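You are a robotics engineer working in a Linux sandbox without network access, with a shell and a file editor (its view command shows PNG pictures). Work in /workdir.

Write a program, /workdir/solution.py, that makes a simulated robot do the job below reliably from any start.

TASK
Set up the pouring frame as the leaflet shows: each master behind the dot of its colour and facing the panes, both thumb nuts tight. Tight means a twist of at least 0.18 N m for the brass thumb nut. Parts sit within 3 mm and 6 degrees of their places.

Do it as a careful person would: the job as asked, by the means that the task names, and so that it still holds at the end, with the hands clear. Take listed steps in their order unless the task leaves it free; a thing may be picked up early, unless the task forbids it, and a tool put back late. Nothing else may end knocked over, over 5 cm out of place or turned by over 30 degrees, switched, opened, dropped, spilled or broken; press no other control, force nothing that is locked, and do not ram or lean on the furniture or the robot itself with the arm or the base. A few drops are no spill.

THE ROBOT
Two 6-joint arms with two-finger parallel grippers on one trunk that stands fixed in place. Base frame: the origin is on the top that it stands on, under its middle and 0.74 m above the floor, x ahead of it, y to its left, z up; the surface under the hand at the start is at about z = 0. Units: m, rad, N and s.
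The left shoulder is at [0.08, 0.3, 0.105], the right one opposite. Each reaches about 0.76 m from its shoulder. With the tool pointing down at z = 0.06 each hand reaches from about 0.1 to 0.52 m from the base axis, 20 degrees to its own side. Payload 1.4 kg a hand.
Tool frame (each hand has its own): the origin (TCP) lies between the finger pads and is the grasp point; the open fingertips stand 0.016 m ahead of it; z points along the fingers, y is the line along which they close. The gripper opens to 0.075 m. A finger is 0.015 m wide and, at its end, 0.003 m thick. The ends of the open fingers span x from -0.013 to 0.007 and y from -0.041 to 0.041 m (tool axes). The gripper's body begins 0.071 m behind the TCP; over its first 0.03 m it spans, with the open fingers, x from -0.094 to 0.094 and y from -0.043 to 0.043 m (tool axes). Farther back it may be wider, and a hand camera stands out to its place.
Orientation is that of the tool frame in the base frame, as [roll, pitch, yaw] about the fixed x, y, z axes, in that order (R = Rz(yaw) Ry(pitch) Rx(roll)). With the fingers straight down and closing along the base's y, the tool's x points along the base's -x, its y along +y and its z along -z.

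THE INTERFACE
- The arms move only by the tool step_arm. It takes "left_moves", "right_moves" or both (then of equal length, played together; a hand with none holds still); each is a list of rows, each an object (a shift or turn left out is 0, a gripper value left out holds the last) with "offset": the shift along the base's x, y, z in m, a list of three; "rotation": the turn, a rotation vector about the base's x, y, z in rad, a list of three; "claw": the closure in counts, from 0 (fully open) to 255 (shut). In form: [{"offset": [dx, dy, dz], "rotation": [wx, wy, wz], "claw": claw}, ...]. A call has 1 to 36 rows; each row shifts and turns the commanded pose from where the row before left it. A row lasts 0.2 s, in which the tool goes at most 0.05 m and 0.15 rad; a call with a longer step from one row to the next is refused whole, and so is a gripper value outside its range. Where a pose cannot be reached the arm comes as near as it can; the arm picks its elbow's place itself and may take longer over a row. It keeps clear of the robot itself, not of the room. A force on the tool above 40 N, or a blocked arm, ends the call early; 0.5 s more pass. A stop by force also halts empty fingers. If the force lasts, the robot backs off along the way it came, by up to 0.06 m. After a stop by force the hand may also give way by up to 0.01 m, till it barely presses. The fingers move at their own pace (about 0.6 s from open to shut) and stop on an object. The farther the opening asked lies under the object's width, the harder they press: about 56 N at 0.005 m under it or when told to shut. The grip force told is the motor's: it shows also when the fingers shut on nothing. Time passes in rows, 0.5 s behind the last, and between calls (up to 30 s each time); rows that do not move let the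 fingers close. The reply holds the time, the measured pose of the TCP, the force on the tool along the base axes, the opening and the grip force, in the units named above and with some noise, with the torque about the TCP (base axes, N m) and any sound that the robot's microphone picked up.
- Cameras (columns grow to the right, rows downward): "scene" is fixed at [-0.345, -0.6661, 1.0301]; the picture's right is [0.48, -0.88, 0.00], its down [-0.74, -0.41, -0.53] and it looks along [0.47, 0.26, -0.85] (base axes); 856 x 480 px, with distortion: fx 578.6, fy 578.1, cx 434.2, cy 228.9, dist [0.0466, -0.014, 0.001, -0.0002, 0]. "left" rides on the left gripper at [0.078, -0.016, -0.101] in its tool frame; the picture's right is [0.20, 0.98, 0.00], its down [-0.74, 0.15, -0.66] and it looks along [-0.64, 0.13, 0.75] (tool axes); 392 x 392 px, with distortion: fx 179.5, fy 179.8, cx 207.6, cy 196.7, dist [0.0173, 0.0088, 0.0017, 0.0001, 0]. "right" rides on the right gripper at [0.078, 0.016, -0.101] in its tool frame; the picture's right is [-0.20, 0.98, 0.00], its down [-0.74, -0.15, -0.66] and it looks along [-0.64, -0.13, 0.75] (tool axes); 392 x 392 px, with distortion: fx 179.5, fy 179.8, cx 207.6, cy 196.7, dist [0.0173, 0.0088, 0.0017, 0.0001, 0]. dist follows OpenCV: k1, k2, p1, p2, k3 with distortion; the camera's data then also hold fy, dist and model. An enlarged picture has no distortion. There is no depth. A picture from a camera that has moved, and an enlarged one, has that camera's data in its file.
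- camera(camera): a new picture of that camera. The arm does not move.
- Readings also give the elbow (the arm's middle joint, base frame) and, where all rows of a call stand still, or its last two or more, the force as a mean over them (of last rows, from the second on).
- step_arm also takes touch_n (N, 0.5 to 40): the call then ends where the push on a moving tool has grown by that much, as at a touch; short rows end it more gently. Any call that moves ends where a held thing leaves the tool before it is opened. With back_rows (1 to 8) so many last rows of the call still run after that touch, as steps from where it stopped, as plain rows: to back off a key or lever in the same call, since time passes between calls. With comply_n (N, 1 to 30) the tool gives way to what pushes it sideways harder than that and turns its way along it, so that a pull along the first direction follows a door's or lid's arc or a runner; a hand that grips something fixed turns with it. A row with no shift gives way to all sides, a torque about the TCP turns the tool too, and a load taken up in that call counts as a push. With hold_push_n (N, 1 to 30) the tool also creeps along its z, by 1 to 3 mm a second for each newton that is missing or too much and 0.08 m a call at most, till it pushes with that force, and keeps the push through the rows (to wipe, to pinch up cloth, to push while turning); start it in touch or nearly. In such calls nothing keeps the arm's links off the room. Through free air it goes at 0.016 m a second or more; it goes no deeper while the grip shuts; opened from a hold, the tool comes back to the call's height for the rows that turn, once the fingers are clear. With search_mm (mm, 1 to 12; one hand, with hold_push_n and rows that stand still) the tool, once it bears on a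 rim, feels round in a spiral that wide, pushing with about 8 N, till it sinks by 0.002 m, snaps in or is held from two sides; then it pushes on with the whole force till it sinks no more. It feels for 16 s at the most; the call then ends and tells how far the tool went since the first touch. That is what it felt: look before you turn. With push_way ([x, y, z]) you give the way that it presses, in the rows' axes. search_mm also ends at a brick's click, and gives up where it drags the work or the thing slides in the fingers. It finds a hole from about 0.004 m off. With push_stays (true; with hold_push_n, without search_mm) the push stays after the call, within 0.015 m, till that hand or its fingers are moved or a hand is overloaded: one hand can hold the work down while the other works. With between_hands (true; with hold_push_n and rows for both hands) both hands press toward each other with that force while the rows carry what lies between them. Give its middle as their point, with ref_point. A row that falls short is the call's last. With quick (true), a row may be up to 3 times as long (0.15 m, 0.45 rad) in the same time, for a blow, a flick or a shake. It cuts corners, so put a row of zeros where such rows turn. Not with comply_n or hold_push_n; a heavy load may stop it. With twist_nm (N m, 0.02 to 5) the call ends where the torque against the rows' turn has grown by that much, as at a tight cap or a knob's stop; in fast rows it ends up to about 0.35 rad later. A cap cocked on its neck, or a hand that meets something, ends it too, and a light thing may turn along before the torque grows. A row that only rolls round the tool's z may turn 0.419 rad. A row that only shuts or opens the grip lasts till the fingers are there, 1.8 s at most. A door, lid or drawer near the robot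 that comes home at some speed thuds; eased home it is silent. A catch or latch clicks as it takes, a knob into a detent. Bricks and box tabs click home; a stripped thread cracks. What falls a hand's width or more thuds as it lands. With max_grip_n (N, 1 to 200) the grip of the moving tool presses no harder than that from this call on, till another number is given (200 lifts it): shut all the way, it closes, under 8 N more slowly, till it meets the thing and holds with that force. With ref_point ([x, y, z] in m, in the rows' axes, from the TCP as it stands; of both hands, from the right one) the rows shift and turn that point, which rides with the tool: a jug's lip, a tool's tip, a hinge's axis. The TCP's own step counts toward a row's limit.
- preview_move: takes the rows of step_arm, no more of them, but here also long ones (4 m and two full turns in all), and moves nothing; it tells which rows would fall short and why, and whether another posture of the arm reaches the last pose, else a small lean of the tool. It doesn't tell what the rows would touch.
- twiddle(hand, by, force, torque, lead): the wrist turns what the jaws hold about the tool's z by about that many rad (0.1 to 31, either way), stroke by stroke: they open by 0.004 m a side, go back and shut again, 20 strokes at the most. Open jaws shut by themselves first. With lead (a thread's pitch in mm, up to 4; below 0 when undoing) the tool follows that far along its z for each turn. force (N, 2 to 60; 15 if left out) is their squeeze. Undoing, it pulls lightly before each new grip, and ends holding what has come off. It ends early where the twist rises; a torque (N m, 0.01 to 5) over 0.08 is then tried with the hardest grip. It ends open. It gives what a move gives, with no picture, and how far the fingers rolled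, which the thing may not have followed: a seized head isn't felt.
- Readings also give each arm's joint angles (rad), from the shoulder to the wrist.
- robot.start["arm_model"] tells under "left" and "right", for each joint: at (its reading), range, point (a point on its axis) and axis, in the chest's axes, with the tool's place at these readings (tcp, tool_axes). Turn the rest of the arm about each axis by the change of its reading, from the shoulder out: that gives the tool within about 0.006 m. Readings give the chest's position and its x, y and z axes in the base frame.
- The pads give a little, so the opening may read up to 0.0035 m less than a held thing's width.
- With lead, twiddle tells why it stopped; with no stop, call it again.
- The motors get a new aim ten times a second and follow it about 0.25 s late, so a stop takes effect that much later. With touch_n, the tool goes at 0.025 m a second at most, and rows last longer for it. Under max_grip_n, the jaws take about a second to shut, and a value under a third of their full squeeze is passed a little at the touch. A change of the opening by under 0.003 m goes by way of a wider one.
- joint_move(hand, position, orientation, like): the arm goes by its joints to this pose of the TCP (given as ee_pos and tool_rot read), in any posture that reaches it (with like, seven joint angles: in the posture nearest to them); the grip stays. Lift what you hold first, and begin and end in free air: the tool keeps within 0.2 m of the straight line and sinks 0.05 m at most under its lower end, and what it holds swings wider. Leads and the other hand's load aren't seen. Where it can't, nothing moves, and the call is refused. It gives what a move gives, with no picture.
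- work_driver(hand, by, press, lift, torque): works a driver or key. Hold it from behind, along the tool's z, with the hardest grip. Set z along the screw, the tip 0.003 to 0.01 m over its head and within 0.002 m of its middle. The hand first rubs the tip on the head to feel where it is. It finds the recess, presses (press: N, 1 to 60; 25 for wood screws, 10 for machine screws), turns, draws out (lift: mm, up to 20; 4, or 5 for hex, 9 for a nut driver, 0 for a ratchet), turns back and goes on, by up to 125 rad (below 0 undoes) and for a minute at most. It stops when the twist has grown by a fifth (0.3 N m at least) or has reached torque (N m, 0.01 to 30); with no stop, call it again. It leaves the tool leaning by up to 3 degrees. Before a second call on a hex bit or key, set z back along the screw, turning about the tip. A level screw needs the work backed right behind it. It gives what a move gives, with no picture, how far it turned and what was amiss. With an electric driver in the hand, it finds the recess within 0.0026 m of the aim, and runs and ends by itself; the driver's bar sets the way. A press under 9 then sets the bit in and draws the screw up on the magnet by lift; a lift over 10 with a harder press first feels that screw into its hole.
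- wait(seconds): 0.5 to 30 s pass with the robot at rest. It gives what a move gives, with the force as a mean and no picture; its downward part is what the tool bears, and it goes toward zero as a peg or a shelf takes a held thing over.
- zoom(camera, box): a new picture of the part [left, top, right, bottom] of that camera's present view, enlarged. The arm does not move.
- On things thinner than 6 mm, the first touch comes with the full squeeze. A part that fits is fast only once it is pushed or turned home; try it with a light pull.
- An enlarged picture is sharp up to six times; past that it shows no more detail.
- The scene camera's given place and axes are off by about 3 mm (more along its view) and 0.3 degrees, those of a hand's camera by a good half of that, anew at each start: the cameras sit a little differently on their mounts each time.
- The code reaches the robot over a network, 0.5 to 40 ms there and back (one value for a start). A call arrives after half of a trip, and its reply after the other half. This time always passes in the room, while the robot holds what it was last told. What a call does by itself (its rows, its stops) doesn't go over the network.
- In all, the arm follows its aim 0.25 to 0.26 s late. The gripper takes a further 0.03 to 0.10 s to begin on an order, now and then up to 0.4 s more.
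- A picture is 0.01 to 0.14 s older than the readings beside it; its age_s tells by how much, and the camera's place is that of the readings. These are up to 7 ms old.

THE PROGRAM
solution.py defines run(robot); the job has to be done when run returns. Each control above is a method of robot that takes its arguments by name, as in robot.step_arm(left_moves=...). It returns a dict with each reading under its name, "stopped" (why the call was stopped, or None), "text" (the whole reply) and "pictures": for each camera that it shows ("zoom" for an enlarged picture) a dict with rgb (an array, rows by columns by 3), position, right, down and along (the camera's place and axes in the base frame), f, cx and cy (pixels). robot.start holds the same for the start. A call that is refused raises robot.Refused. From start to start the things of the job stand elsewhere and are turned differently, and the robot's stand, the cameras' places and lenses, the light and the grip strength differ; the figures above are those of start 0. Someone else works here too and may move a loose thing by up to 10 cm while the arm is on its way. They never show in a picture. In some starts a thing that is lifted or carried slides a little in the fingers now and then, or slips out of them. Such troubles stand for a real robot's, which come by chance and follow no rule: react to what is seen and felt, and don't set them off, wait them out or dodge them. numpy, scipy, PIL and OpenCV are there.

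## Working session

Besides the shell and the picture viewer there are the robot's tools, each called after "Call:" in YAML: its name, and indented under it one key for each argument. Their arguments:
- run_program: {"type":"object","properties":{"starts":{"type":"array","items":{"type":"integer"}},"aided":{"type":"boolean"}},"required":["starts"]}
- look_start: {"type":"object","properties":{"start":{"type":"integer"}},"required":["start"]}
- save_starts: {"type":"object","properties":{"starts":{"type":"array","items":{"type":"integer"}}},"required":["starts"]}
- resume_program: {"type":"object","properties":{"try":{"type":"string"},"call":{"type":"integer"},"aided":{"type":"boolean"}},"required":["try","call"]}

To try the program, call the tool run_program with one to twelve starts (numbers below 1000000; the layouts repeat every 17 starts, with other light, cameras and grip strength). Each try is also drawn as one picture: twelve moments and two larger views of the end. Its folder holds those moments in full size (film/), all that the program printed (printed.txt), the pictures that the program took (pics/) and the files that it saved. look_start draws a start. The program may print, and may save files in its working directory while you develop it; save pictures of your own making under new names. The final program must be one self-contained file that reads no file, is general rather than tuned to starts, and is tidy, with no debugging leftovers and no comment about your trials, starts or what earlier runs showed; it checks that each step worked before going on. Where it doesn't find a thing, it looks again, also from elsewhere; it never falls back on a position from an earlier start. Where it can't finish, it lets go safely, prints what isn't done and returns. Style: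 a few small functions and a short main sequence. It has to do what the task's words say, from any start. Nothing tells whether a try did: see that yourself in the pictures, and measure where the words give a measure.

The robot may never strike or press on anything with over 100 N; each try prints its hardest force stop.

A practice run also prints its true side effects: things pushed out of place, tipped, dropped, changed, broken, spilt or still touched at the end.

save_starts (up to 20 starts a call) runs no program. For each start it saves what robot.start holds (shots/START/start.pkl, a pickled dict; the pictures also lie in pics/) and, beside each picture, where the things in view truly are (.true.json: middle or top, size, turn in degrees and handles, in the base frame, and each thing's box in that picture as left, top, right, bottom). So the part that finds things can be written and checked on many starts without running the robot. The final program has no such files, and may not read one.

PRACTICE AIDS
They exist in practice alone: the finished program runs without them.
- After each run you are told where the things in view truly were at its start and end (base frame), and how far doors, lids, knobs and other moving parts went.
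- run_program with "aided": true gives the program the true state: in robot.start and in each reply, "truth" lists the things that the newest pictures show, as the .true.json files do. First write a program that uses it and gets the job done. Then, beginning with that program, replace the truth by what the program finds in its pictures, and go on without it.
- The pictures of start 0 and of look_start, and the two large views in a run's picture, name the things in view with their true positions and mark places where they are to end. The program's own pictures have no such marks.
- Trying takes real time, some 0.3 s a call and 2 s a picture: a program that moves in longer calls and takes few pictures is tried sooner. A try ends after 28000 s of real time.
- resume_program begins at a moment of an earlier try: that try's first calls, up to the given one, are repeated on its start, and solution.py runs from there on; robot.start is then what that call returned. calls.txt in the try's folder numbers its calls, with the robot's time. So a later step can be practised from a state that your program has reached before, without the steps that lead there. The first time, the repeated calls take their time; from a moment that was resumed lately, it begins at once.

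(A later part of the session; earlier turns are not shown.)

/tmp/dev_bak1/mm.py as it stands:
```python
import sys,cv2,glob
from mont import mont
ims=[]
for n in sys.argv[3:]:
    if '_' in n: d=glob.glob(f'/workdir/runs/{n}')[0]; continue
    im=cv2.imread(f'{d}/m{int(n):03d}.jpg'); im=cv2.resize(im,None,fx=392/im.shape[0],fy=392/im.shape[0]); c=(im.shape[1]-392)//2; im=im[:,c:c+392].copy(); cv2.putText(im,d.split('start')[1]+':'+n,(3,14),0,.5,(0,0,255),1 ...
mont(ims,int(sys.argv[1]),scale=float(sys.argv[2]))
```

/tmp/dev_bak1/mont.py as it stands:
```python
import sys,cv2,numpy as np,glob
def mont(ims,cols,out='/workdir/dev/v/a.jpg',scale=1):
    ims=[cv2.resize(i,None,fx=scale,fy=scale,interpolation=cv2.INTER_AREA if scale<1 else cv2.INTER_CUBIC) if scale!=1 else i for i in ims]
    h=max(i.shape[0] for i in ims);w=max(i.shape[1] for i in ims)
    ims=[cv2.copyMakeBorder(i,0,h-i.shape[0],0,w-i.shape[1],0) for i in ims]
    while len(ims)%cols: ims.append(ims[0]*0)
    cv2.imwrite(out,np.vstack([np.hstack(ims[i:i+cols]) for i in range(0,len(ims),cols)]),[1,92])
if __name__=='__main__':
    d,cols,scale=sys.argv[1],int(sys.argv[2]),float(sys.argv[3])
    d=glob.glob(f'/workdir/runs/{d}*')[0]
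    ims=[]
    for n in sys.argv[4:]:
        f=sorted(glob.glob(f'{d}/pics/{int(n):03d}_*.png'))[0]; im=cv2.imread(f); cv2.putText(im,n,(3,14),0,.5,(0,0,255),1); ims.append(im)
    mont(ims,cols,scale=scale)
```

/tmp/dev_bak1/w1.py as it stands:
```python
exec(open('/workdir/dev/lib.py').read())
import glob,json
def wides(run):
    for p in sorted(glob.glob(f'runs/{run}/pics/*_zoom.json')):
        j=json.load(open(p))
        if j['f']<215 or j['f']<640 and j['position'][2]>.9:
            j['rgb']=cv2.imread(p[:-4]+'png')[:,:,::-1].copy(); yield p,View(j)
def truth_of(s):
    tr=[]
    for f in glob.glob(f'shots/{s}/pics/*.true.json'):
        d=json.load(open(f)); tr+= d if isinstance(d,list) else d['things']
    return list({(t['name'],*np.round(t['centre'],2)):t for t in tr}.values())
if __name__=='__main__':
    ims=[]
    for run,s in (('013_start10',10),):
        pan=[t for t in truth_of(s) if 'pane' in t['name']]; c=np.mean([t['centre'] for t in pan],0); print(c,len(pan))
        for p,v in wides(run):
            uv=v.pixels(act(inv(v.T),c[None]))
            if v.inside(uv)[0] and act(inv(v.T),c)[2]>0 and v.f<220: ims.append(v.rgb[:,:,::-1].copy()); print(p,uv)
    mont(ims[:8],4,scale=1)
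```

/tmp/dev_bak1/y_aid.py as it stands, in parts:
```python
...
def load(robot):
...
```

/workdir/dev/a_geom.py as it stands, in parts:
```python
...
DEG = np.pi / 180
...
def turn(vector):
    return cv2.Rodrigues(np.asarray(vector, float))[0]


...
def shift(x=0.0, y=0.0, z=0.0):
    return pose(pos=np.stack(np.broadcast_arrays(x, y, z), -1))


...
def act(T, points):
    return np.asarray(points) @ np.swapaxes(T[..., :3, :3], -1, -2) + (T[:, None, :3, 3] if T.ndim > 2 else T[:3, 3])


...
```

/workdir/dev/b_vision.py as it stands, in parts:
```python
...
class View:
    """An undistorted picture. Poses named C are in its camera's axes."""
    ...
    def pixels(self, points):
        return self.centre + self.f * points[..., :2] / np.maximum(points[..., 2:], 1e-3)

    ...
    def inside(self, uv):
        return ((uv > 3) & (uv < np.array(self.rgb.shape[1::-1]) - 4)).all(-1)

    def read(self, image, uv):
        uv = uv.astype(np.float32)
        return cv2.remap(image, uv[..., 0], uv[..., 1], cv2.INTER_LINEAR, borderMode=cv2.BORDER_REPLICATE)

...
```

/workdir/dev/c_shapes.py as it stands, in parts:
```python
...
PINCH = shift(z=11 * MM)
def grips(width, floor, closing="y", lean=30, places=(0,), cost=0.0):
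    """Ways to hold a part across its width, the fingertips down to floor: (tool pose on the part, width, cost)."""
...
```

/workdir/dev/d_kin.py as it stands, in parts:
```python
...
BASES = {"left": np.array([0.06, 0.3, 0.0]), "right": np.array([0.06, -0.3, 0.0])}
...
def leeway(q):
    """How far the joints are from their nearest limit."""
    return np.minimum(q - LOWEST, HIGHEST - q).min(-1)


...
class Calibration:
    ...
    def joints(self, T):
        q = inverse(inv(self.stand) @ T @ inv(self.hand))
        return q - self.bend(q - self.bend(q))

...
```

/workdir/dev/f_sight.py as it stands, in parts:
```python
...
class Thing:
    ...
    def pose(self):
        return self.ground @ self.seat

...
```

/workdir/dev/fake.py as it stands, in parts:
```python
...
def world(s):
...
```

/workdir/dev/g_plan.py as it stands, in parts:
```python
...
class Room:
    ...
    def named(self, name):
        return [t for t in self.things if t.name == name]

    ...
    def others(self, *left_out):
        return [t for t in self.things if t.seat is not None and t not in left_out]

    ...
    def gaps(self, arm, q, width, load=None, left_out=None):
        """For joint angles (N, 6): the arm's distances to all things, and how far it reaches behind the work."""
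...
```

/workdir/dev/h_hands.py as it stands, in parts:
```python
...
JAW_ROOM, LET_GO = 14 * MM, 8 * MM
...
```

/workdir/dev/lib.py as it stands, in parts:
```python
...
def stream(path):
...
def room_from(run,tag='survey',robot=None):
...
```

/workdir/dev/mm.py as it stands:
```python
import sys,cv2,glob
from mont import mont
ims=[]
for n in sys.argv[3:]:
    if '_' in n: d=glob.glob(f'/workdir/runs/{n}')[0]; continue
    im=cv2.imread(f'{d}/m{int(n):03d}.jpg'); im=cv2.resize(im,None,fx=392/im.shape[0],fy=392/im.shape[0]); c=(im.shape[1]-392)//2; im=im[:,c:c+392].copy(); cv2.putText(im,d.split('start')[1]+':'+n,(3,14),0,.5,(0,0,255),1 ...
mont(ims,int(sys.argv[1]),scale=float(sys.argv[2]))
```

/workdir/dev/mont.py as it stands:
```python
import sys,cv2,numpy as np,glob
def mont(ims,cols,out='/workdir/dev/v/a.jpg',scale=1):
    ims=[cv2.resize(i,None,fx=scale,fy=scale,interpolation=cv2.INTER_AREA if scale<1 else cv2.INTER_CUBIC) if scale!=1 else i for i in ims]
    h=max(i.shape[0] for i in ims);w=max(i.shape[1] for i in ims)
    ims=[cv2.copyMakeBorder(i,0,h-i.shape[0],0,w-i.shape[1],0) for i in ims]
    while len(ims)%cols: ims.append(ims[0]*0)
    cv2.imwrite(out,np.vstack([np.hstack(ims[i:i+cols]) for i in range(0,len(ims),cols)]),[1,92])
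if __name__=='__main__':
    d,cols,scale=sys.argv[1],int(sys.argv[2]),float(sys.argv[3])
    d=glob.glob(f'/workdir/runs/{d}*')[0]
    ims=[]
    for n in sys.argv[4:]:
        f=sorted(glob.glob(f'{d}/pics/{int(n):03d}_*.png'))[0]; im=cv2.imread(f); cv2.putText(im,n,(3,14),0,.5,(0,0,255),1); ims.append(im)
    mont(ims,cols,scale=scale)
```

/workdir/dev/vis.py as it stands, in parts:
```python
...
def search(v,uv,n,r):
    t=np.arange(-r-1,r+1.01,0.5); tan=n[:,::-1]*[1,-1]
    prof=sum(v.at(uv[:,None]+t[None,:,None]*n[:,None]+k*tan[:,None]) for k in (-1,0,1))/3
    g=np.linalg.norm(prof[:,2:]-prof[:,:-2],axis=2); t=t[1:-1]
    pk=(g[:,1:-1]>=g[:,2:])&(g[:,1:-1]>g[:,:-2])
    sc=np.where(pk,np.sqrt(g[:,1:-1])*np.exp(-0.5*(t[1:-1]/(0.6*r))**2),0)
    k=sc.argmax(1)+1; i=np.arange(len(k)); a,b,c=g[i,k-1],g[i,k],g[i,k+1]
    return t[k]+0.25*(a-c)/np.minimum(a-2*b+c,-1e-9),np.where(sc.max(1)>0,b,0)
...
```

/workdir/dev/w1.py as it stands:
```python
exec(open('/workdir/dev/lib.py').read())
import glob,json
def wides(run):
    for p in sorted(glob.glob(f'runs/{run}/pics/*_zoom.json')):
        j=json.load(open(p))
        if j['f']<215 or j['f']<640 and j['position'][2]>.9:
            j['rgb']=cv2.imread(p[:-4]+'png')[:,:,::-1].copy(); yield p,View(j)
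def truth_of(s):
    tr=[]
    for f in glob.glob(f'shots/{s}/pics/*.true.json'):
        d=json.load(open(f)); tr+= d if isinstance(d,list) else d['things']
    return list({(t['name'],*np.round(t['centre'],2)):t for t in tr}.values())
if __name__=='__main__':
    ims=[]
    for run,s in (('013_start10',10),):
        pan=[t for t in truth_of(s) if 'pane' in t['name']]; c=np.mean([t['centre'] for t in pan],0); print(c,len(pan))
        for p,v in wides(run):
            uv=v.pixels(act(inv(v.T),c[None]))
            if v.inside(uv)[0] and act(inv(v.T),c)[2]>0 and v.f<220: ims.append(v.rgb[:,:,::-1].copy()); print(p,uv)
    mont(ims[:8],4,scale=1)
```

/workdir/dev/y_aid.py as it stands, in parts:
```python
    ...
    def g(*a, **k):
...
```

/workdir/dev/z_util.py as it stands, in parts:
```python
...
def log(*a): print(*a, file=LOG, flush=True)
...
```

```bash
cd /workdir && for s in 19 24 27 30 32 33; do echo "--- $s"; python3 - $s <<'E'
import re,sys
import numpy as np
cur=None;rows=[]
for l in open(f'/tmp/l{sys.argv[1]}.txt'):
    if l.startswith('=='): cur=l.split()[1]; rows.append([cur+' '+re.search(r'(left|right) lean \d+',l).group(0).replace(' lean ','') if 'lean' in l else cur,[],[]])
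    m=re.search(r'#\d+ \w+ (\w+) met ([\d.]+)',l)
    if m: last=m.group(2)
    m=re.search(r'locate_load \w+ true-believed \[(.*?)\]',l)
    if m: rows[-1][1].append('%.1f'%np.linalg.norm(np.array(m.group(1).split(),float))); rows[-1][2].append(last[1:] if last[0]=='0' else '1')
print(' | '.join('%s e %s m %s'%(a,' '.join(b[:6]),' '.join(c[:6])) for a,b,c in rows if b))
E
done; sed -n 405,460p /tmp/l32.txt | grep -v push | cut -c1-130 | head -24; sed -n 405,460p /tmp/l32.txt | grep push | head -6
```

```text
--- 19
former left0 e 1.9 0.9 0.6 m .97 .94 .86 | former left15 e 0.8 0.8 0.3 m .97 .94 .99 | former left15 e 1.0 1.8 1.4 m 1 .96 .93 | former left15 e 1.1 1.4 0.3 0.6 0.7 m .99 1 .89 .92 .91 | former left30 e 2.4 0.6 0.7 m .99 1 .99 | silver left30 e 1.2 0.7 0.7 m .70 .77 .80 | gold left8 e 2.6 2.5 1.8 m .75 .86 .76 | copper right30 e 2.1 1.6 4.3 m .74 .71 .68 | teal right15 e 2.0 2.3 0.5 m .76 .73 .71 | teal right15 e 1.0 0.5 0.7 m .79 .91 .00 | divider left8 e 1.4 0.8 0.4 m .82 .91 .94 | divider left8 e 2.7 1.8 1.4 m .91 .93 .94 | divider left15 e 2.5 1.5 1.0 m .94 .86 .89 | pane right30 e 2.4 0.6 1.5 1.6 0.9 m .78 .22 .71 .71 .73 | pane left30 e 1.5 0.3 0.8 m .89 .93 .90 | plate left15 e 1.1 0.7 0.5 m 1 .99 .98 | nut left15 e 206.3 567.4 562.1 m .94 .96 .95 | nut right23 e 1.1 1.7 1.4 m .93 .93 .96
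--- 24
former right8 e 3.9 1.6 1.5 m .90 .94 .89 | former left15 e 2.2 2.1 1.3 m .91 .97 .92 | former right30 e 2.0 2.0 2.1 m 1 1 .97 | former right15 e 2.7 1.8 0.5 m .92 .92 .92 | silver right30 e 3.8 2.1 1.6 m .66 .80 .78 | gold left15 e 1.5 1.3 0.7 m .90 .84 .85 | copper right15 e 2.5 1.8 0.9 m .75 .84 .71 | teal right8 e 1.3 0.5 0.7 m 1 .88 .00
--- 27
former left15 e 2.7 3.5 0.6 m .95 .97 .93 | former left30 e 1.9 0.3 0.4 m .87 1 .98 | former right30 e 3.6 1.4 1.0 m .93 .90 .99
--- 30
former right0 e 1.2 2.0 1.5 m .93 .88 .84 | former right15 e 3.8 2.5 1.0 m .89 .95 .83 | former right0 e 3.8 1.7 0.6 m .93 .72 .74 | former right15 e 2.2 1.8 1.5 m .92 .83 .92 | silver right30 e 9.0 9.3 9.4 m .44 .28 .49
--- 32
former right8 e 2.3 2.0 1.5 m .89 .97 .90 | former right15 e 2.0 1.4 1.7 m .93 .97 1 | former right15 e 1.8 0.9 0.6 m .90 .93 .90 | former right15 e 1.3 0.5 2.0 m .93 .89 .96 | silver right30 e 0.8 1.3 1.0 m .78 .77 .74 | gold right8 e 2.1 1.1 0.7 m .81 .82 .75 | copper right8 e 1.9 1.1 1.8 m .74 .74 .73 | teal right8 e 2.1 1.7 1.7 m .98 .90 .00 | divider left30 e 1.8 1.6 1.4 m .79 .85 .81 | divider left23 e 4.1 4.2 3.6 4.6 4.5 4.6 m .83 .71 .81 .75 .75 .71 | divider left23 e 3.1 1.6 1.9 m .79 .84 .77 | divider left15 e 3.4 1.9 1.6 m .88 .73 .85 | pane right15 e 2.0 0.7 0.7 0.7 0.9 m .85 .80 .81 .84 .84 | pane right23 e 1.5 1.4 1.1 m .95 .84 .84 | plate left23 e 1.4 m .98
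--- 33
former left0 e 1.6 0.8 0.4 m .92 .93 .91 | former right15 e 2.0 0.8 0.7 m .96 .94 .93 | former left15 e 2.2 3.1 0.7 m .99 1 .95
   #185 left DIVIDER met 0.76 [-0.11 -0.16  0.01  0.09  0.16  0.11] sd [0.1  0.52 0.74]
  locate_load divider true-believed [ 2.43 -0.61 -3.17] tilt 1 span 80/79.8 at [ 3.  1. 68.]
  settle True t=837 miss [-0.09  0.23  0.15  0.22 -0.55 -0.15]
   #186 left FRAME met 0.90 [-0.   -0.04 -0.05 -0.39 -0.27 -0.39] sd [0.14 0.13 0.17]
   #187 left DIVIDER met 0.69 [-0.09 -0.08 -0.02  0.02  0.13  0.13] sd [0.1  0.52 0.73]
   #188 left DIVIDER met 0.73 [-0.13 -0.1   0.02 -0.01  0.39  0.49] sd [0.12 0.72 1.09]
  locate_load divider true-believed [ 2.    0.13 -3.68] tilt 0 span 80/79.7 at [ 1.  2. 65.]
  settle True t=840 miss [ 0.14 -0.24 -0.01  0.17  0.09  0.49]
   #189 left FRAME met 0.88 [-0.07 -0.05 -0.06 -0.61 -0.48 -0.35] sd [0.14 0.13 0.17]
   #190 left DIVIDER met 0.73 [-0.03 -0.07 -0.02  0.    0.11  0.18] sd [0.1  0.51 0.72]
  locate_load divider true-believed [ 2.   -0.4  -2.98] tilt 0 span 80/79.6 at [ 0.  3. 65.]
  settle True t=867 miss [-0.19  0.02 -0.   -0.91 -0.15 -0.41]
   #191 left FRAME met 0.88 [ 0.03 -0.09  0.07  0.01  0.01 -0.14] sd [0.14 0.12 0.16]
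   #192 left DIVIDER met 0.79 [ 0.05  0.01  0.01 -0.07  0.26  0.23] sd [0.09 0.49 0.7 ]
  locate_load divider true-believed [ 2.44 -0.37 -3.45] tilt 0 span 79/79.6 at [-2. -2. 64.]
  settle True t=872 miss [-0.12  0.1   0.03  0.26 -0.61  0.15]
   #193 left FRAME met 0.87 [ 0.03 -0.08 -0.04  0.23  0.06 -0.38] sd [0.14 0.13 0.17]
   #194 left DIVIDER met 0.79 [ 0.13 -0.02 -0.   -0.02  0.31  0.22] sd [0.1  0.51 0.72]
  locate_load divider true-believed [ 2.32  0.12 -3.61] tilt 0 span 80/79.7 at [-1. -0. 66.]
  settle True t=897 miss [ 0.11  0.04 -0.04 -0.35 -0.41  0.03]
   #195 left FRAME met 0.85 [ 0.04 -0.08  0.08  0.41  0.04 -0.09] sd [0.15 0.13 0.17]
   #196 left DIVIDER met 0.72 [-0.08 -0.06 -0.04  0.01  0.1   0.03] sd [0.1  0.51 0.72]
  locate_load divider true-believed [ 2.45 -0.48 -3.58] tilt 0 span 80/79.7 at [-4. -0. 65.]
  settle True t=902 miss [ 0.03 -0.12 -0.16  0.18 -1.05  0.95]
    push lag [-0.3   0.39  8.2 ] on frame [ 0.72  1.37 19.04]
    push lag [0.1  0.61 9.89] on frame [ 1.16  1.21 18.94]
    push lag [ 0.8   0.33 11.3 ] on frame [ 1.57  0.48 19.21]
    push lag [ 1.7  -0.06 11.82] on frame [ 2.8  -0.41 19.02]
    push lag [-0.34  1.8  -1.1 ] on frame [-0.08  3.16 24.94]
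    push lag [-0.02 -0.4   8.91] on frame [ 0.18 -2.24 19.35]
```

```bash
cd /workdir && n=$(grep -n "== divider" /tmp/l32.txt | sed -n 2p | cut -d: -f1); sed -n "$n,460p" /tmp/l32.txt | awk '/push/{c++; if(c==1||c==2)print; next} {c=0} /locate_load|BOARD|set_jaws/{print}' | cut -c1-110 | head -50; sed -n 460,500p /tmp/l32.txt | grep -v "push\|FRAME\|settle" | cut -c1-110 | head -20
```

```text
  set_jaws 20.0 -> 19.9 f=0
   #163 left DIVIDER_BOARD met 0.98 [-0.11  0.03  0.02  0.74  0.13  0.09] sd [0.18 0.16 0.27]
   #164 left DIVIDER_BOARD met 1.00 [-0.11 -0.01 -0.02  0.99 -0.4   0.77] sd [0.21 0.18 0.25]
  set_jaws 0.0 -> 5.1 f=55
  locate_load divider true-believed [ 0.9  -1.58 -3.65] tilt 0 span 80/80.1 at [ 62. 203.  91.]
  locate_load divider true-believed [ 2.03 -0.34 -3.61] tilt 0 span 80/79.8 at [ -2.   1. 139.]
  locate_load divider true-believed [ 1.86  0.29 -3.03] tilt 1 span 80/79.7 at [ 0.  1. 65.]
    push lag [-0.21 -0.23  8.11] on frame [ 0.47 -0.96 18.26]
    push lag [0.49 0.3  9.62] on frame [ 1.38 -0.83 17.88]
  locate_load divider true-believed [ 2.08  0.24 -4.11] tilt 2 span 80/79.8 at [ 2. -0. 70.]
  locate_load divider true-believed [ 2.46 -0.22 -3.82] tilt 1 span 80/80.1 at [-1.  0. 62.]
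    push lag [0.22 0.4  8.71] on frame [ 0.54 -0.44 18.53]
    push lag [ 0.32  0.21 10.11] on frame [ 0.66 -0.87 18.62]
  locate_load divider true-believed [ 2.49  0.15 -3.83] tilt 1 span 80/79.8 at [ 2.  2. 63.]
  locate_load divider true-believed [ 2.14 -0.49 -4.31] tilt 0 span 79/79.6 at [-2. -1. 67.]
    push lag [-0.48  0.18 -0.31] on frame [-2.5   0.34  9.82]
    push lag [-0.66  0.39  7.31] on frame [-2.24 -0.27  9.33]
  locate_load divider true-believed [ 2.4  -0.02 -3.91] tilt 0 span 80/79.7 at [-2.  0. 65.]
  locate_load divider true-believed [ 2.65 -0.01 -3.79] tilt 0 span 80/79.7 at [ 1. -0. 64.]
    push lag [-0.68  0.72  8.69] on frame [ 1.9  -0.05 19.41]
    push lag [-0.08  0.93 10.  ] on frame [ 2.49  0.26 19.41]
  locate_load divider true-believed [ 2.43 -0.61 -3.17] tilt 1 span 80/79.8 at [ 3.  1. 68.]
  locate_load divider true-believed [ 2.    0.13 -3.68] tilt 0 span 80/79.7 at [ 1.  2. 65.]
    push lag [-0.3   0.39  8.2 ] on frame [ 0.72  1.37 19.04]
    push lag [0.1  0.61 9.89] on frame [ 1.16  1.21 18.94]
  locate_load divider true-believed [ 2.   -0.4  -2.98] tilt 0 span 80/79.6 at [ 0.  3. 65.]
  locate_load divider true-believed [ 2.44 -0.37 -3.45] tilt 0 span 79/79.6 at [-2. -2. 64.]
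    push lag [-0.02 -0.4   8.91] on frame [ 0.18 -2.24 19.35]
    push lag [-0.52 -0.78  9.62] on frame [-0.09 -2.79 18.95]
  locate_load divider true-believed [ 2.32  0.12 -3.61] tilt 0 span 80/79.7 at [-1. -0. 66.]
  locate_load divider true-believed [ 2.45 -0.48 -3.58] tilt 0 span 80/79.7 at [-4. -0. 65.]
    push lag [ 1.11 -0.04  1.52] on frame [-2.38  0.03 12.8 ]
    push lag [1.23 0.05 5.6 ] on frame [-2.27 -0.01  9.39]
  locate_load divider true-believed [ 2.17  0.11 -3.79] tilt 1 span 80/79.8 at [-3.  1. 66.]
  locate_load divider true-believed [ 2.31  0.23 -4.05] tilt 0 span 80/79.6 at [ 3. -1. 64.]
    push lag [-0.61  0.42  8.69] on frame [ 3.74  0.06 19.1 ]
    push lag [ 1.69 -0.27  9.9 ] on frame [ 6.77 -1.72 19.  ]
    push lag [1.39 0.41 1.26] on frame [ 7.22  1.61 97.19]
  put_in divider board [0. 0. 4.]
   #201 left DIVIDER_BOARD met 0.99 [-0.13  0.04  0.02  0.89 -0.21  0.31] sd [0.19 0.17 0.26]
   #202 left DIVIDER met 0.80 [-0.89 -0.23  0.4   0.03 -0.27 -0.55] sd [0.1  0.52 0.76]
  locate_load divider true-believed [ 2.   -1.67 -3.79] tilt 0 span 80/80.1 at [ 62. 202.  85.]
   #203 left DIVIDER_BOARD met 0.97 [-0.11  0.01 -0.12  0.63 -0.64  0.44] sd [0.22 0.18 0.25]
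   #204 left DIVIDER met 0.92 [-0.92 -0.23  0.28  0.03 -0.18 -0.45] sd [0.09 0.5  0.76]
  locate_load divider true-believed [ 2.25 -1.87 -2.62] tilt 1 span 80/79.7 at [ 59. 201.  63.]
  set_jaws 15.1 -> 14.9 f=0
  found frame 1.00 [356.95 -23.96   0.07]
  found master board 0.96 [ 294.83 -274.3    -0.14]
  found divider board 0.89 [406.22 179.18   0.38]
  found pane board 0.89 [ 417.65 -325.11    0.  ]
  found plate 0.96 [162.94  -1.06   0.  ]
  found nut 0.97 [ 298.18 -417.39    0.  ]
  found nut 0.92 [ 162.43 -408.25    0.  ]
  look_again t 984.2
== divider [0.41 0.18 0.  ] left lean 23 w 6 at [ 0.  0. 68.] t 984.2
  set_jaws 20.0 -> 20.1 f=0
   #205 left DIVIDER_BOARD met 0.99 [-0.11  0.04  0.05  0.79  0.1  -0.01] sd [0.17 0.17 0.28]
   #206 left DIVIDER_BOARD met 1.00 [-0.11  0.   -0.13  0.52 -1.19  0.81] sd [0.21 0.18 0.25]
```

```bash
cd /workdir && cat > dev/d2.py <<'E'
exec(open('/workdir/dev/w1.py').read().split("if __name__")[0])
T_,F_=[],[]
for s in (19,24,27,30,31,32,33):
    tr=np.array([t['centre'][:2] for t in truth_of(s%17) if 'former' in t['name'] or 'thumb' in t['name']])
    for r in stream(f'runs/016_start{s}/matches.pkl'):
        if r['name'] in ('FORMER','NUT') and abs(r['reach']-.015)<1e-6 and r['met']>.5:
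            (T_ if norm(tr-r['T'][:2,3],axis=1).min()<.035 else F_).append((s,r['n'],r['name'][0],round(float(r['met']),2),*(r['T'][:2,3]*1e3).round().astype(int).tolist()))
print(sorted(t[3] for t in T_)); print(F_)
E
python3 dev/d2.py; python3 - <<'E'
exec(open('/workdir/dev/lib.py').read())
import glob,json
ims=[]
for run in ('012_start1',):
    for r in []: pass
    for p in sorted(glob.glob(f'runs/{run}/pics/*_zoom.json')):
        j=json.load(open(p)); j['rgb']=np.zeros((392,392,3),np.uint8); v=View(j)
        P=act(inv(v.T),np.array([[.418,.068,.01]])); uv=v.pixels(P)
        if j['f']>330 and j['position'][2]<.9 and v.inside(uv)[0]: ims.append((j['f']/P[0,2],p,uv[0]))
ims.sort(key=lambda a:-a[0]); out=[]
for k,p,uv in ims[:4]:
    im=cv2.imread(p[:-4]+'png'); out.append(cv2.resize(cv2.getRectSubPix(im,(int(k*.09),)*2,tuple(uv)),(392,392)))
mont(out,4,scale=1)
print([t for t in json.load(open('shots/1/pics/000_scene.true.json'))['things'] if t['tilt']])
E
```

```text
[0.56, 0.76, 0.79, 0.8, 0.81, 0.89, 0.89, 0.91, 0.92, 0.92, 0.92, 0.93, 0.93, 0.94, 0.94, 0.95, 0.95, 0.95, 0.95, 0.95, 0.95, 0.96, 0.96, 0.96, 0.96, 0.96, 0.97, 0.97, 0.97, 0.97, 0.98, 0.99, 0.99, 0.99, 1.0, 1.0, 1.0, 1.0, 1.0, 1.0]
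[(19, 64, 'F', 0.51, 595, -95), (19, 75, 'F', 0.63, 186, -823), (24, 84, 'N', 0.88, 216, -320), (27, 48, 'N', 0.88, 294, -270), (27, 206, 'F', 0.6, 191, -438), (27, 208, 'F', 0.74, 509, -522), (27, 211, 'N', 0.76, 347, -456), (27, 214, 'F', 0.53, 562, 37), (27, 228, 'F', 0.81, 198, -436), (27, 229, 'N', 0.51, 202, -438), (27, 250, 'F', 0.52, 533, -512), (27, 256, 'F', 0.54, 506, -689), (27, 262, 'F', 0.69, 547, -545), (27, 264, 'F', 0.65, 193, -437), (27, 267, 'N', 0.82, 347, -458), (27, 268, 'F', 0.65, 558, -502), (27, 282, 'F', 0.85, 198, -437), (27, 283, 'N', 0.55, 202, -440), (27, 344, 'F', 0.61, 560, 39), (27, 363, 'F', 0.61, 583, -489), (27, 375, 'F', 0.64, 193, -437), (27, 377, 'F', 0.58, 593, -521), (27, 393, 'F', 0.64, 212, -819), (27, 480, 'F', 0.62, 596, -526), (27, 508, 'F', 0.57, 211, -820), (27, 525, 'N', 0.91, 567, -21), (27, 532, 'F', 0.54, 192, -439), (27, 534, 'F', 0.61, 341, -463), (27, 535, 'N', 0.54, 346, -454), (27, 536, 'F', 0.53, 590, -525), (27, 576, 'F', 0.52, 566, 184), (27, 589, 'F', 0.69, 613, -542), (27, 599, 'F', 0.54, 194, -437), (27, 602, 'N', 0.73, 347, -459), (27, 621, 'F', 0.66, 212, -820), (27, 625, 'F', 0.72, 198, -438), (27, 626, 'N', 0.55, 202, -440), (27, 647, 'F', 0.52, 591, -12), (30, 40, 'N', 0.73, 303, -610), (30, 57, 'N', 0.91, 305, -612), (30, 137, 'N', 0.81, 324, -606), (31, 64, 'N', 0.93, 273, -212), (31, 66, 'N', 0.94, 234, -271), (32, 49, 'N', 0.97, 298, -417), (33, 108, 'F', 0.89, 146, -303), (33, 135, 'F', 0.55, 235, 379), (33, 140, 'F', 0.71, 503, -558), (33, 142, 'F', 0.66, 196, -438), (33, 146, 'F', 0.94, 146, -300), (33, 152, 'F', 0.55, 332, -813), (33, 154, 'F', 0.58, 533, -548), (33, 156, 'F', 0.55, 232, -819), (33, 166, 'F', 0.71, 212, -433)]
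[{'name': 'brass sprue former', 'centre': [0.418, 0.068, 0.01], 'size': [0.016, 0.016, 0.022], 'yaw': -24.0, 'tilt': 47, 'foot_top_z': [-0.005, 0.024], 'box': [317, 245, 328, 256]}]
```

View /workdir/dev/v/a.jpg

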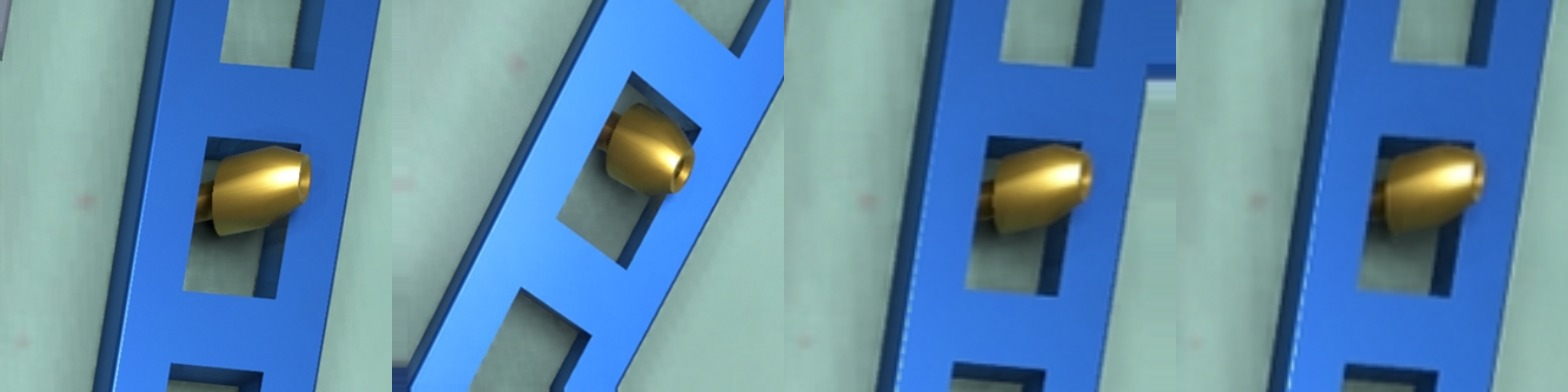

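```bash
cd /workdir && cat > dev/st.py <<'E'
import re,sys,glob,collections
D=collections.defaultdict(list)
for f in sorted(sum([glob.glob(f'/workdir/runs/{r}*/log.txt') for r in sys.argv[1:]],[])):
    for l in open(f):
        m=re.search(r'#\d+ \w+ (\w+) met ([\d.]+)',l)
        if m: last=m.group(2)
        m=re.search(r'confirm (\w+)(.*tilt (\d+))?',l)
        if m and 'TROUBLE' not in l: D[m.group(1)].append(last.lstrip('0')+('/'+m.group(3) if m.group(3) not in (None,'0') else ''))
for k,v in D.items(): print(k,' '.join(v))
E
python3 dev/st.py 016; grep -h "tilt" runs/013_start*/log.txt | grep -i "confirm\|placed\|final" | head -5; grep -B3 -A12 "== copper" /tmp/l19.txt | grep -c .; grep -A24 "== copper" /tmp/l19.txt | grep "push\|locate_load\|copper" | cut -c1-120; grep "twist\|stroke\|height" /tmp/l19.txt | cut -c1-110 | sed -n '17,30p;50,64p'
```

```text
former .95 1.00 .99 1.00 .95 1.00 1.00 1.00 .94 .97 .94 .86 .94 .80 .96 .90 .92 .95 .92 .95 .98 1.00
silver .70 .68 .72/4
gold .71/4 .85 .78
copper .54/6 .71 .67/1
teal .79 .93 .93
divider .87 .86 .91 .82 .86 .92
pane .94 .94 1.00 1.00
plate .98
nut .92 .85
16
== copper [ 0.32 -0.16  0.01] right lean 30 w 10 at [ 0.  0. 42.] t 824.5
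   #155 right copper met 0.74 [ 0.79 -0.08 -0.59 -0.11  0.31 -0.85] sd [0.13 0.7  0.5 ]
  locate_load copper true-believed [ 0.96 -1.21  1.4 ] tilt 0 span 47/47.1 at [ -24. -347.   62.]
   #157 right copper met 0.71 [ 0.35  0.55 -0.26 -0.53 -0.12 -0.72] sd [0.13 0.68 0.49]
  locate_load copper true-believed [ 0.39 -0.95  1.18] tilt 1 span 47/47.1 at [ -0. -26.  79.]
   #159 right copper met 0.65 [-0.45  0.41 -0.31 -0.48 -0.85 -0.71] sd [0.15 0.74 0.47]
   #160 right copper met 0.68 [-0.44  0.44 -0.32 -0.51 -0.94 -0.66] sd [0.16 0.92 0.67]
  locate_load copper true-believed [-0.89 -2.12 -3.66] tilt 0 span 47/47.0 at [  1. -25.  65.]
    push lag [-0.89  0.98 -0.3 ] on frame [ -0.77 -24.08  26.24]
    push lag [-0.86  0.79  3.08] on frame [ -0.69 -24.01  21.06]
    push lag [-0.66  0.69  3.48] on frame [ -0.49 -24.1   21.46]
    twist {'twist_nm': 0.22} True [0.18, 0.03, 0.01]
  stroke left n=13 lean 0 ended None t 2042.6
    twist {'twist_nm': 0.22} True [0.25, -0.51, 0.09]
  stroke left n=13 lean 0 ended None t 2063.2
    twist {'twist_nm': 0.22} True [-0.16, -0.05, 0.03]
  stroke left n=13 lean 0 ended None t 2084.2
    twist {'twist_nm': 0.22} True [0.2, -0.52, 0.04]
  stroke left n=13 lean 0 ended None t 2104.8
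    twist {'twist_nm': 0.22} False [-0.01, 0.14, -0.05]
  stroke left n=13 lean 0 ended 35 t 2114.2
    twist {'twist_nm': 0.28} False [0.15, -0.22, -0.03]
  stroke left n=13 lean 0 ended 1 t 2119.9
  height_error -1.3 nut true-believed [   0.  -218.     4.5] tilt 0 span 16/16.2 at [ -0. 109. 106.]
    twist {'twist_nm': 0.22} True [-0.11, -0.11, 0.01]
    twist {'twist_nm': 0.22} True [0.04, 0.41, -0.02]
  stroke left n=10 lean 15 ended None t 2311.4
    twist {'twist_nm': 0.22} True [-0.04, 0.04, 0.06]
  stroke left n=10 lean 15 ended None t 2327.5
    twist {'twist_nm': 0.22} True [-0.09, 0.07, 0.06]
  stroke left n=10 lean 15 ended None t 2343.5
    twist {'twist_nm': 0.22} True [-0.07, 0.09, 0.01]
  stroke left n=10 lean 15 ended None t 2359.5
    twist {'twist_nm': 0.22} True [0.2, 0.45, 0.04]
  stroke left n=10 lean 15 ended None t 2375.2
    twist {'twist_nm': 0.22} True [-0.09, 0.01, 0.05]
  stroke left n=10 lean 15 ended None t 2391.2
    twist {'twist_nm': 0.22} False [0.19, 0.12, -0.06]
  stroke left n=10 lean 15 ended 26 t 2400.2
    twist {'twist_nm': 0.28} False [-0.13, -0.06, -0.03]
```

```bash
cd /workdir && sed -n "$(grep -n "== divider" /tmp/l32.txt | sed -n 2p | cut -d: -f1),+12p" /tmp/l32.txt | grep "#" | cut -c1-110;  python3 dev/mm.py 4 1 016_start32 165 167 188 202 016_start19 160 164 227 243
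```

```text
   #163 left DIVIDER_BOARD met 0.98 [-0.11  0.03  0.02  0.74  0.13  0.09] sd [0.18 0.16 0.27]
   #164 left DIVIDER_BOARD met 1.00 [-0.11 -0.01 -0.02  0.99 -0.4   0.77] sd [0.21 0.18 0.25]
   #165 left DIVIDER met 0.83 [ 1.07 -0.02  0.03 -0.17  2.67  0.02] sd [0.1  0.54 0.75]
   #166 left FRAME met 0.88 [ 0.08 -0.01 -0.09 -0.33 -0.57 -0.04] sd [0.13 0.11 0.2 ]
   #167 left DIVIDER met 0.71 [ 1.36 -0.05 -0.04 -0.01  2.92  0.35] sd [0.1  0.59 0.72]
```

View /workdir/dev/v/a.jpg

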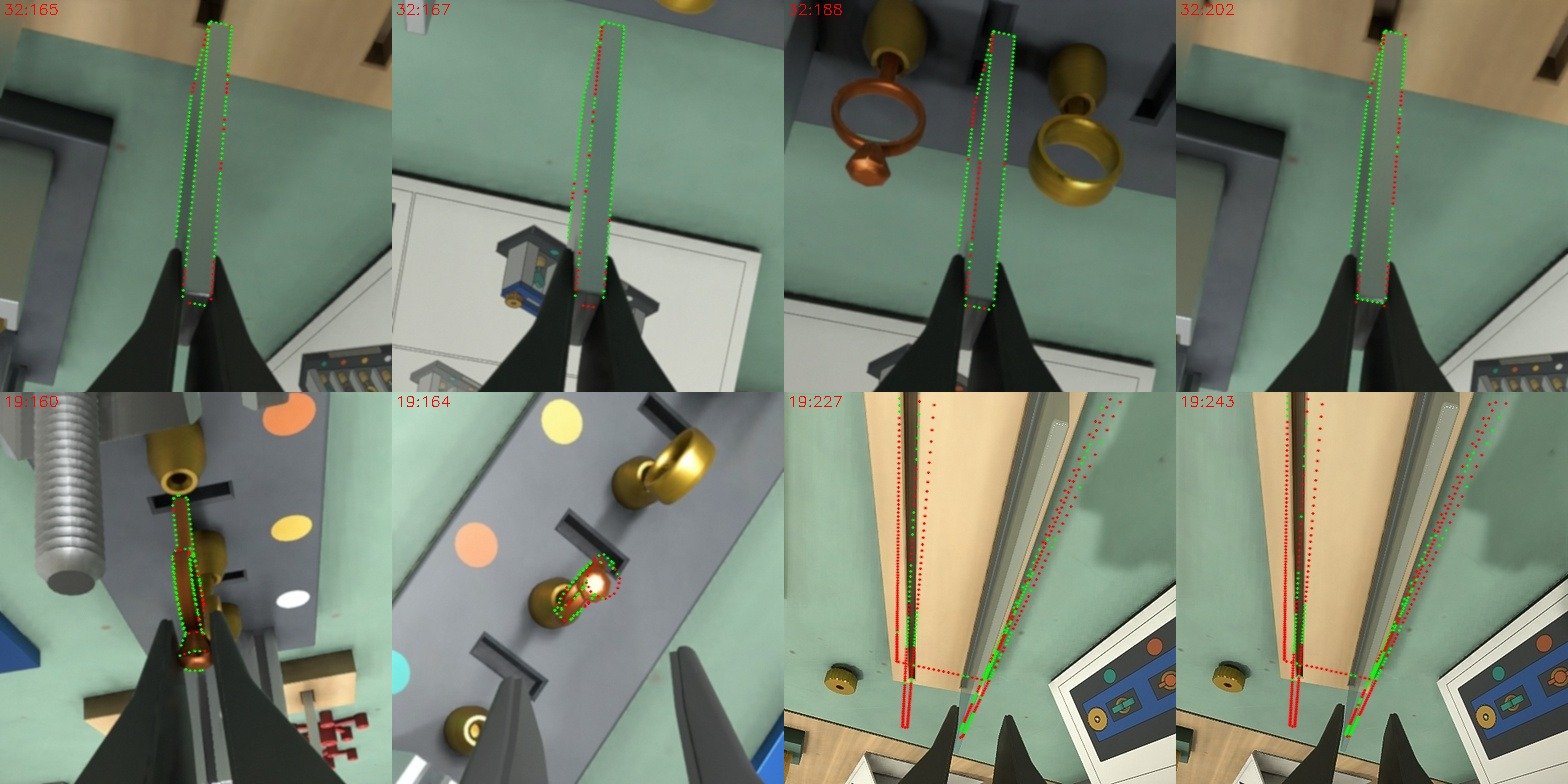

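```bash
cd /workdir && cat > dev/f3.py <<'E'
exec(open('/workdir/dev/fake.py').read().split("if __name__")[0])
def show(room,part,arm,rolls=(0,)):
    names=['table','p0','p1','p2']+(['baseL','other','baseR'] if arm.name=='right' else ['baseL','baseR','other'])+[t.name for t in room.others(part) for _ in t.shape.boxes]+['own']
    for roll in rolls:
      out=[]
      for tool,w,c in grips(16,9.3,lean=52.5):
        lean=round(np.degrees(np.arctan2(tool[2,0],-tool[2,2])))
        poses=part.pose@part.kind.turns@tool@PINCH@pose(turn([roll*DEG,0,0]))@inv(PINCH); q=arm.truth.joints(poses); g,b=room.gaps(arm,q,w+JAW_ROOM,left_out=part)
        l=np.minimum(leeway(q),leeway(arm.truth.joints(shift(z=.025)@poses)))
        s=np.minimum(g.min(1)*1e3,(l-.05)*100); k=s.argmax()
        if s[k]>-8: out.append('%d:l%.2f %s%d'%(lean,l[k],names[g[k].argmin()],g[k].min()*1e3))
      print(arm.name,roll,out)
room=room_from('016_start33',robot=Fake); part=min(room.named('former'),key=lambda p:norm(p.pose[:3,3]-BASES['right'])); print(part.pose[:3,3],room.arms[1].truth.stand[:3,3])
show(room,part,room.arms[1],(0,15)); show(room,part,room.arms[0],(0,15))
robot,room=world(0); part=max(room.named('former'),key=lambda p:norm(p.pose[:3,3]-BASES['right']))
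show(room,part,room.arms[1],(0,-15,15))
E
python3 dev/f3.py; python3 - <<'E'
import cv2,sys,glob
sys.path.insert(0,'dev')
from mont import mont
mont([cv2.imread('runs/016_start33/m108.jpg'),cv2.imread('runs/016_start33/m146.jpg'),cv2.resize(cv2.imread(sorted(glob.glob('runs/016_start33/film/*'))[-1])[200:396,400:596],(392,392))],3,scale=1)
E
```

```text
[ 0.15 -0.3   0.  ] [ 0.06 -0.3   0.  ]
right 0 ['30:l0.22 baseR-5', '38:l0.19 nut-1']
right 15 ['-23:l0.06 own-2', '-15:l0.11 own-1', '-7:l0.15 own0', '0:l0.17 own1', '7:l0.20 baseR4', '15:l0.20 table5', '22:l0.19 table5', '30:l0.17 table5', '38:l0.17 table-3']
left 0 []
left 15 []
right 0 ['-53:l0.59 table0', '-45:l0.38 pane4', '-38:l0.06 pane3', '-30:l0.23 pane-2', '22:l-0.01 pane-7']
right -15 ['-53:l0.23 table-7', '-45:l0.07 table6', '-38:l0.22 pane2', '-30:l0.10 pane-2', '-23:l0.20 pane0', '0:l0.13 pane-3', '7:l0.10 pane-1', '15:l0.17 table5', '22:l0.22 table5', '30:l0.26 table5', '38:l0.29 table-3']
right 15 ['-53:l0.99 table-7', '-45:l0.27 table6', '-38:l0.21 pane2', '-30:l0.13 pane0', '-23:l0.03 pane-2', '0:l0.15 pane-5', '7:l0.04 pane-4', '15:l0.18 pane-7', '22:l0.14 pane-5', '30:l0.16 pane-7', '38:l0.19 pane-5']
```

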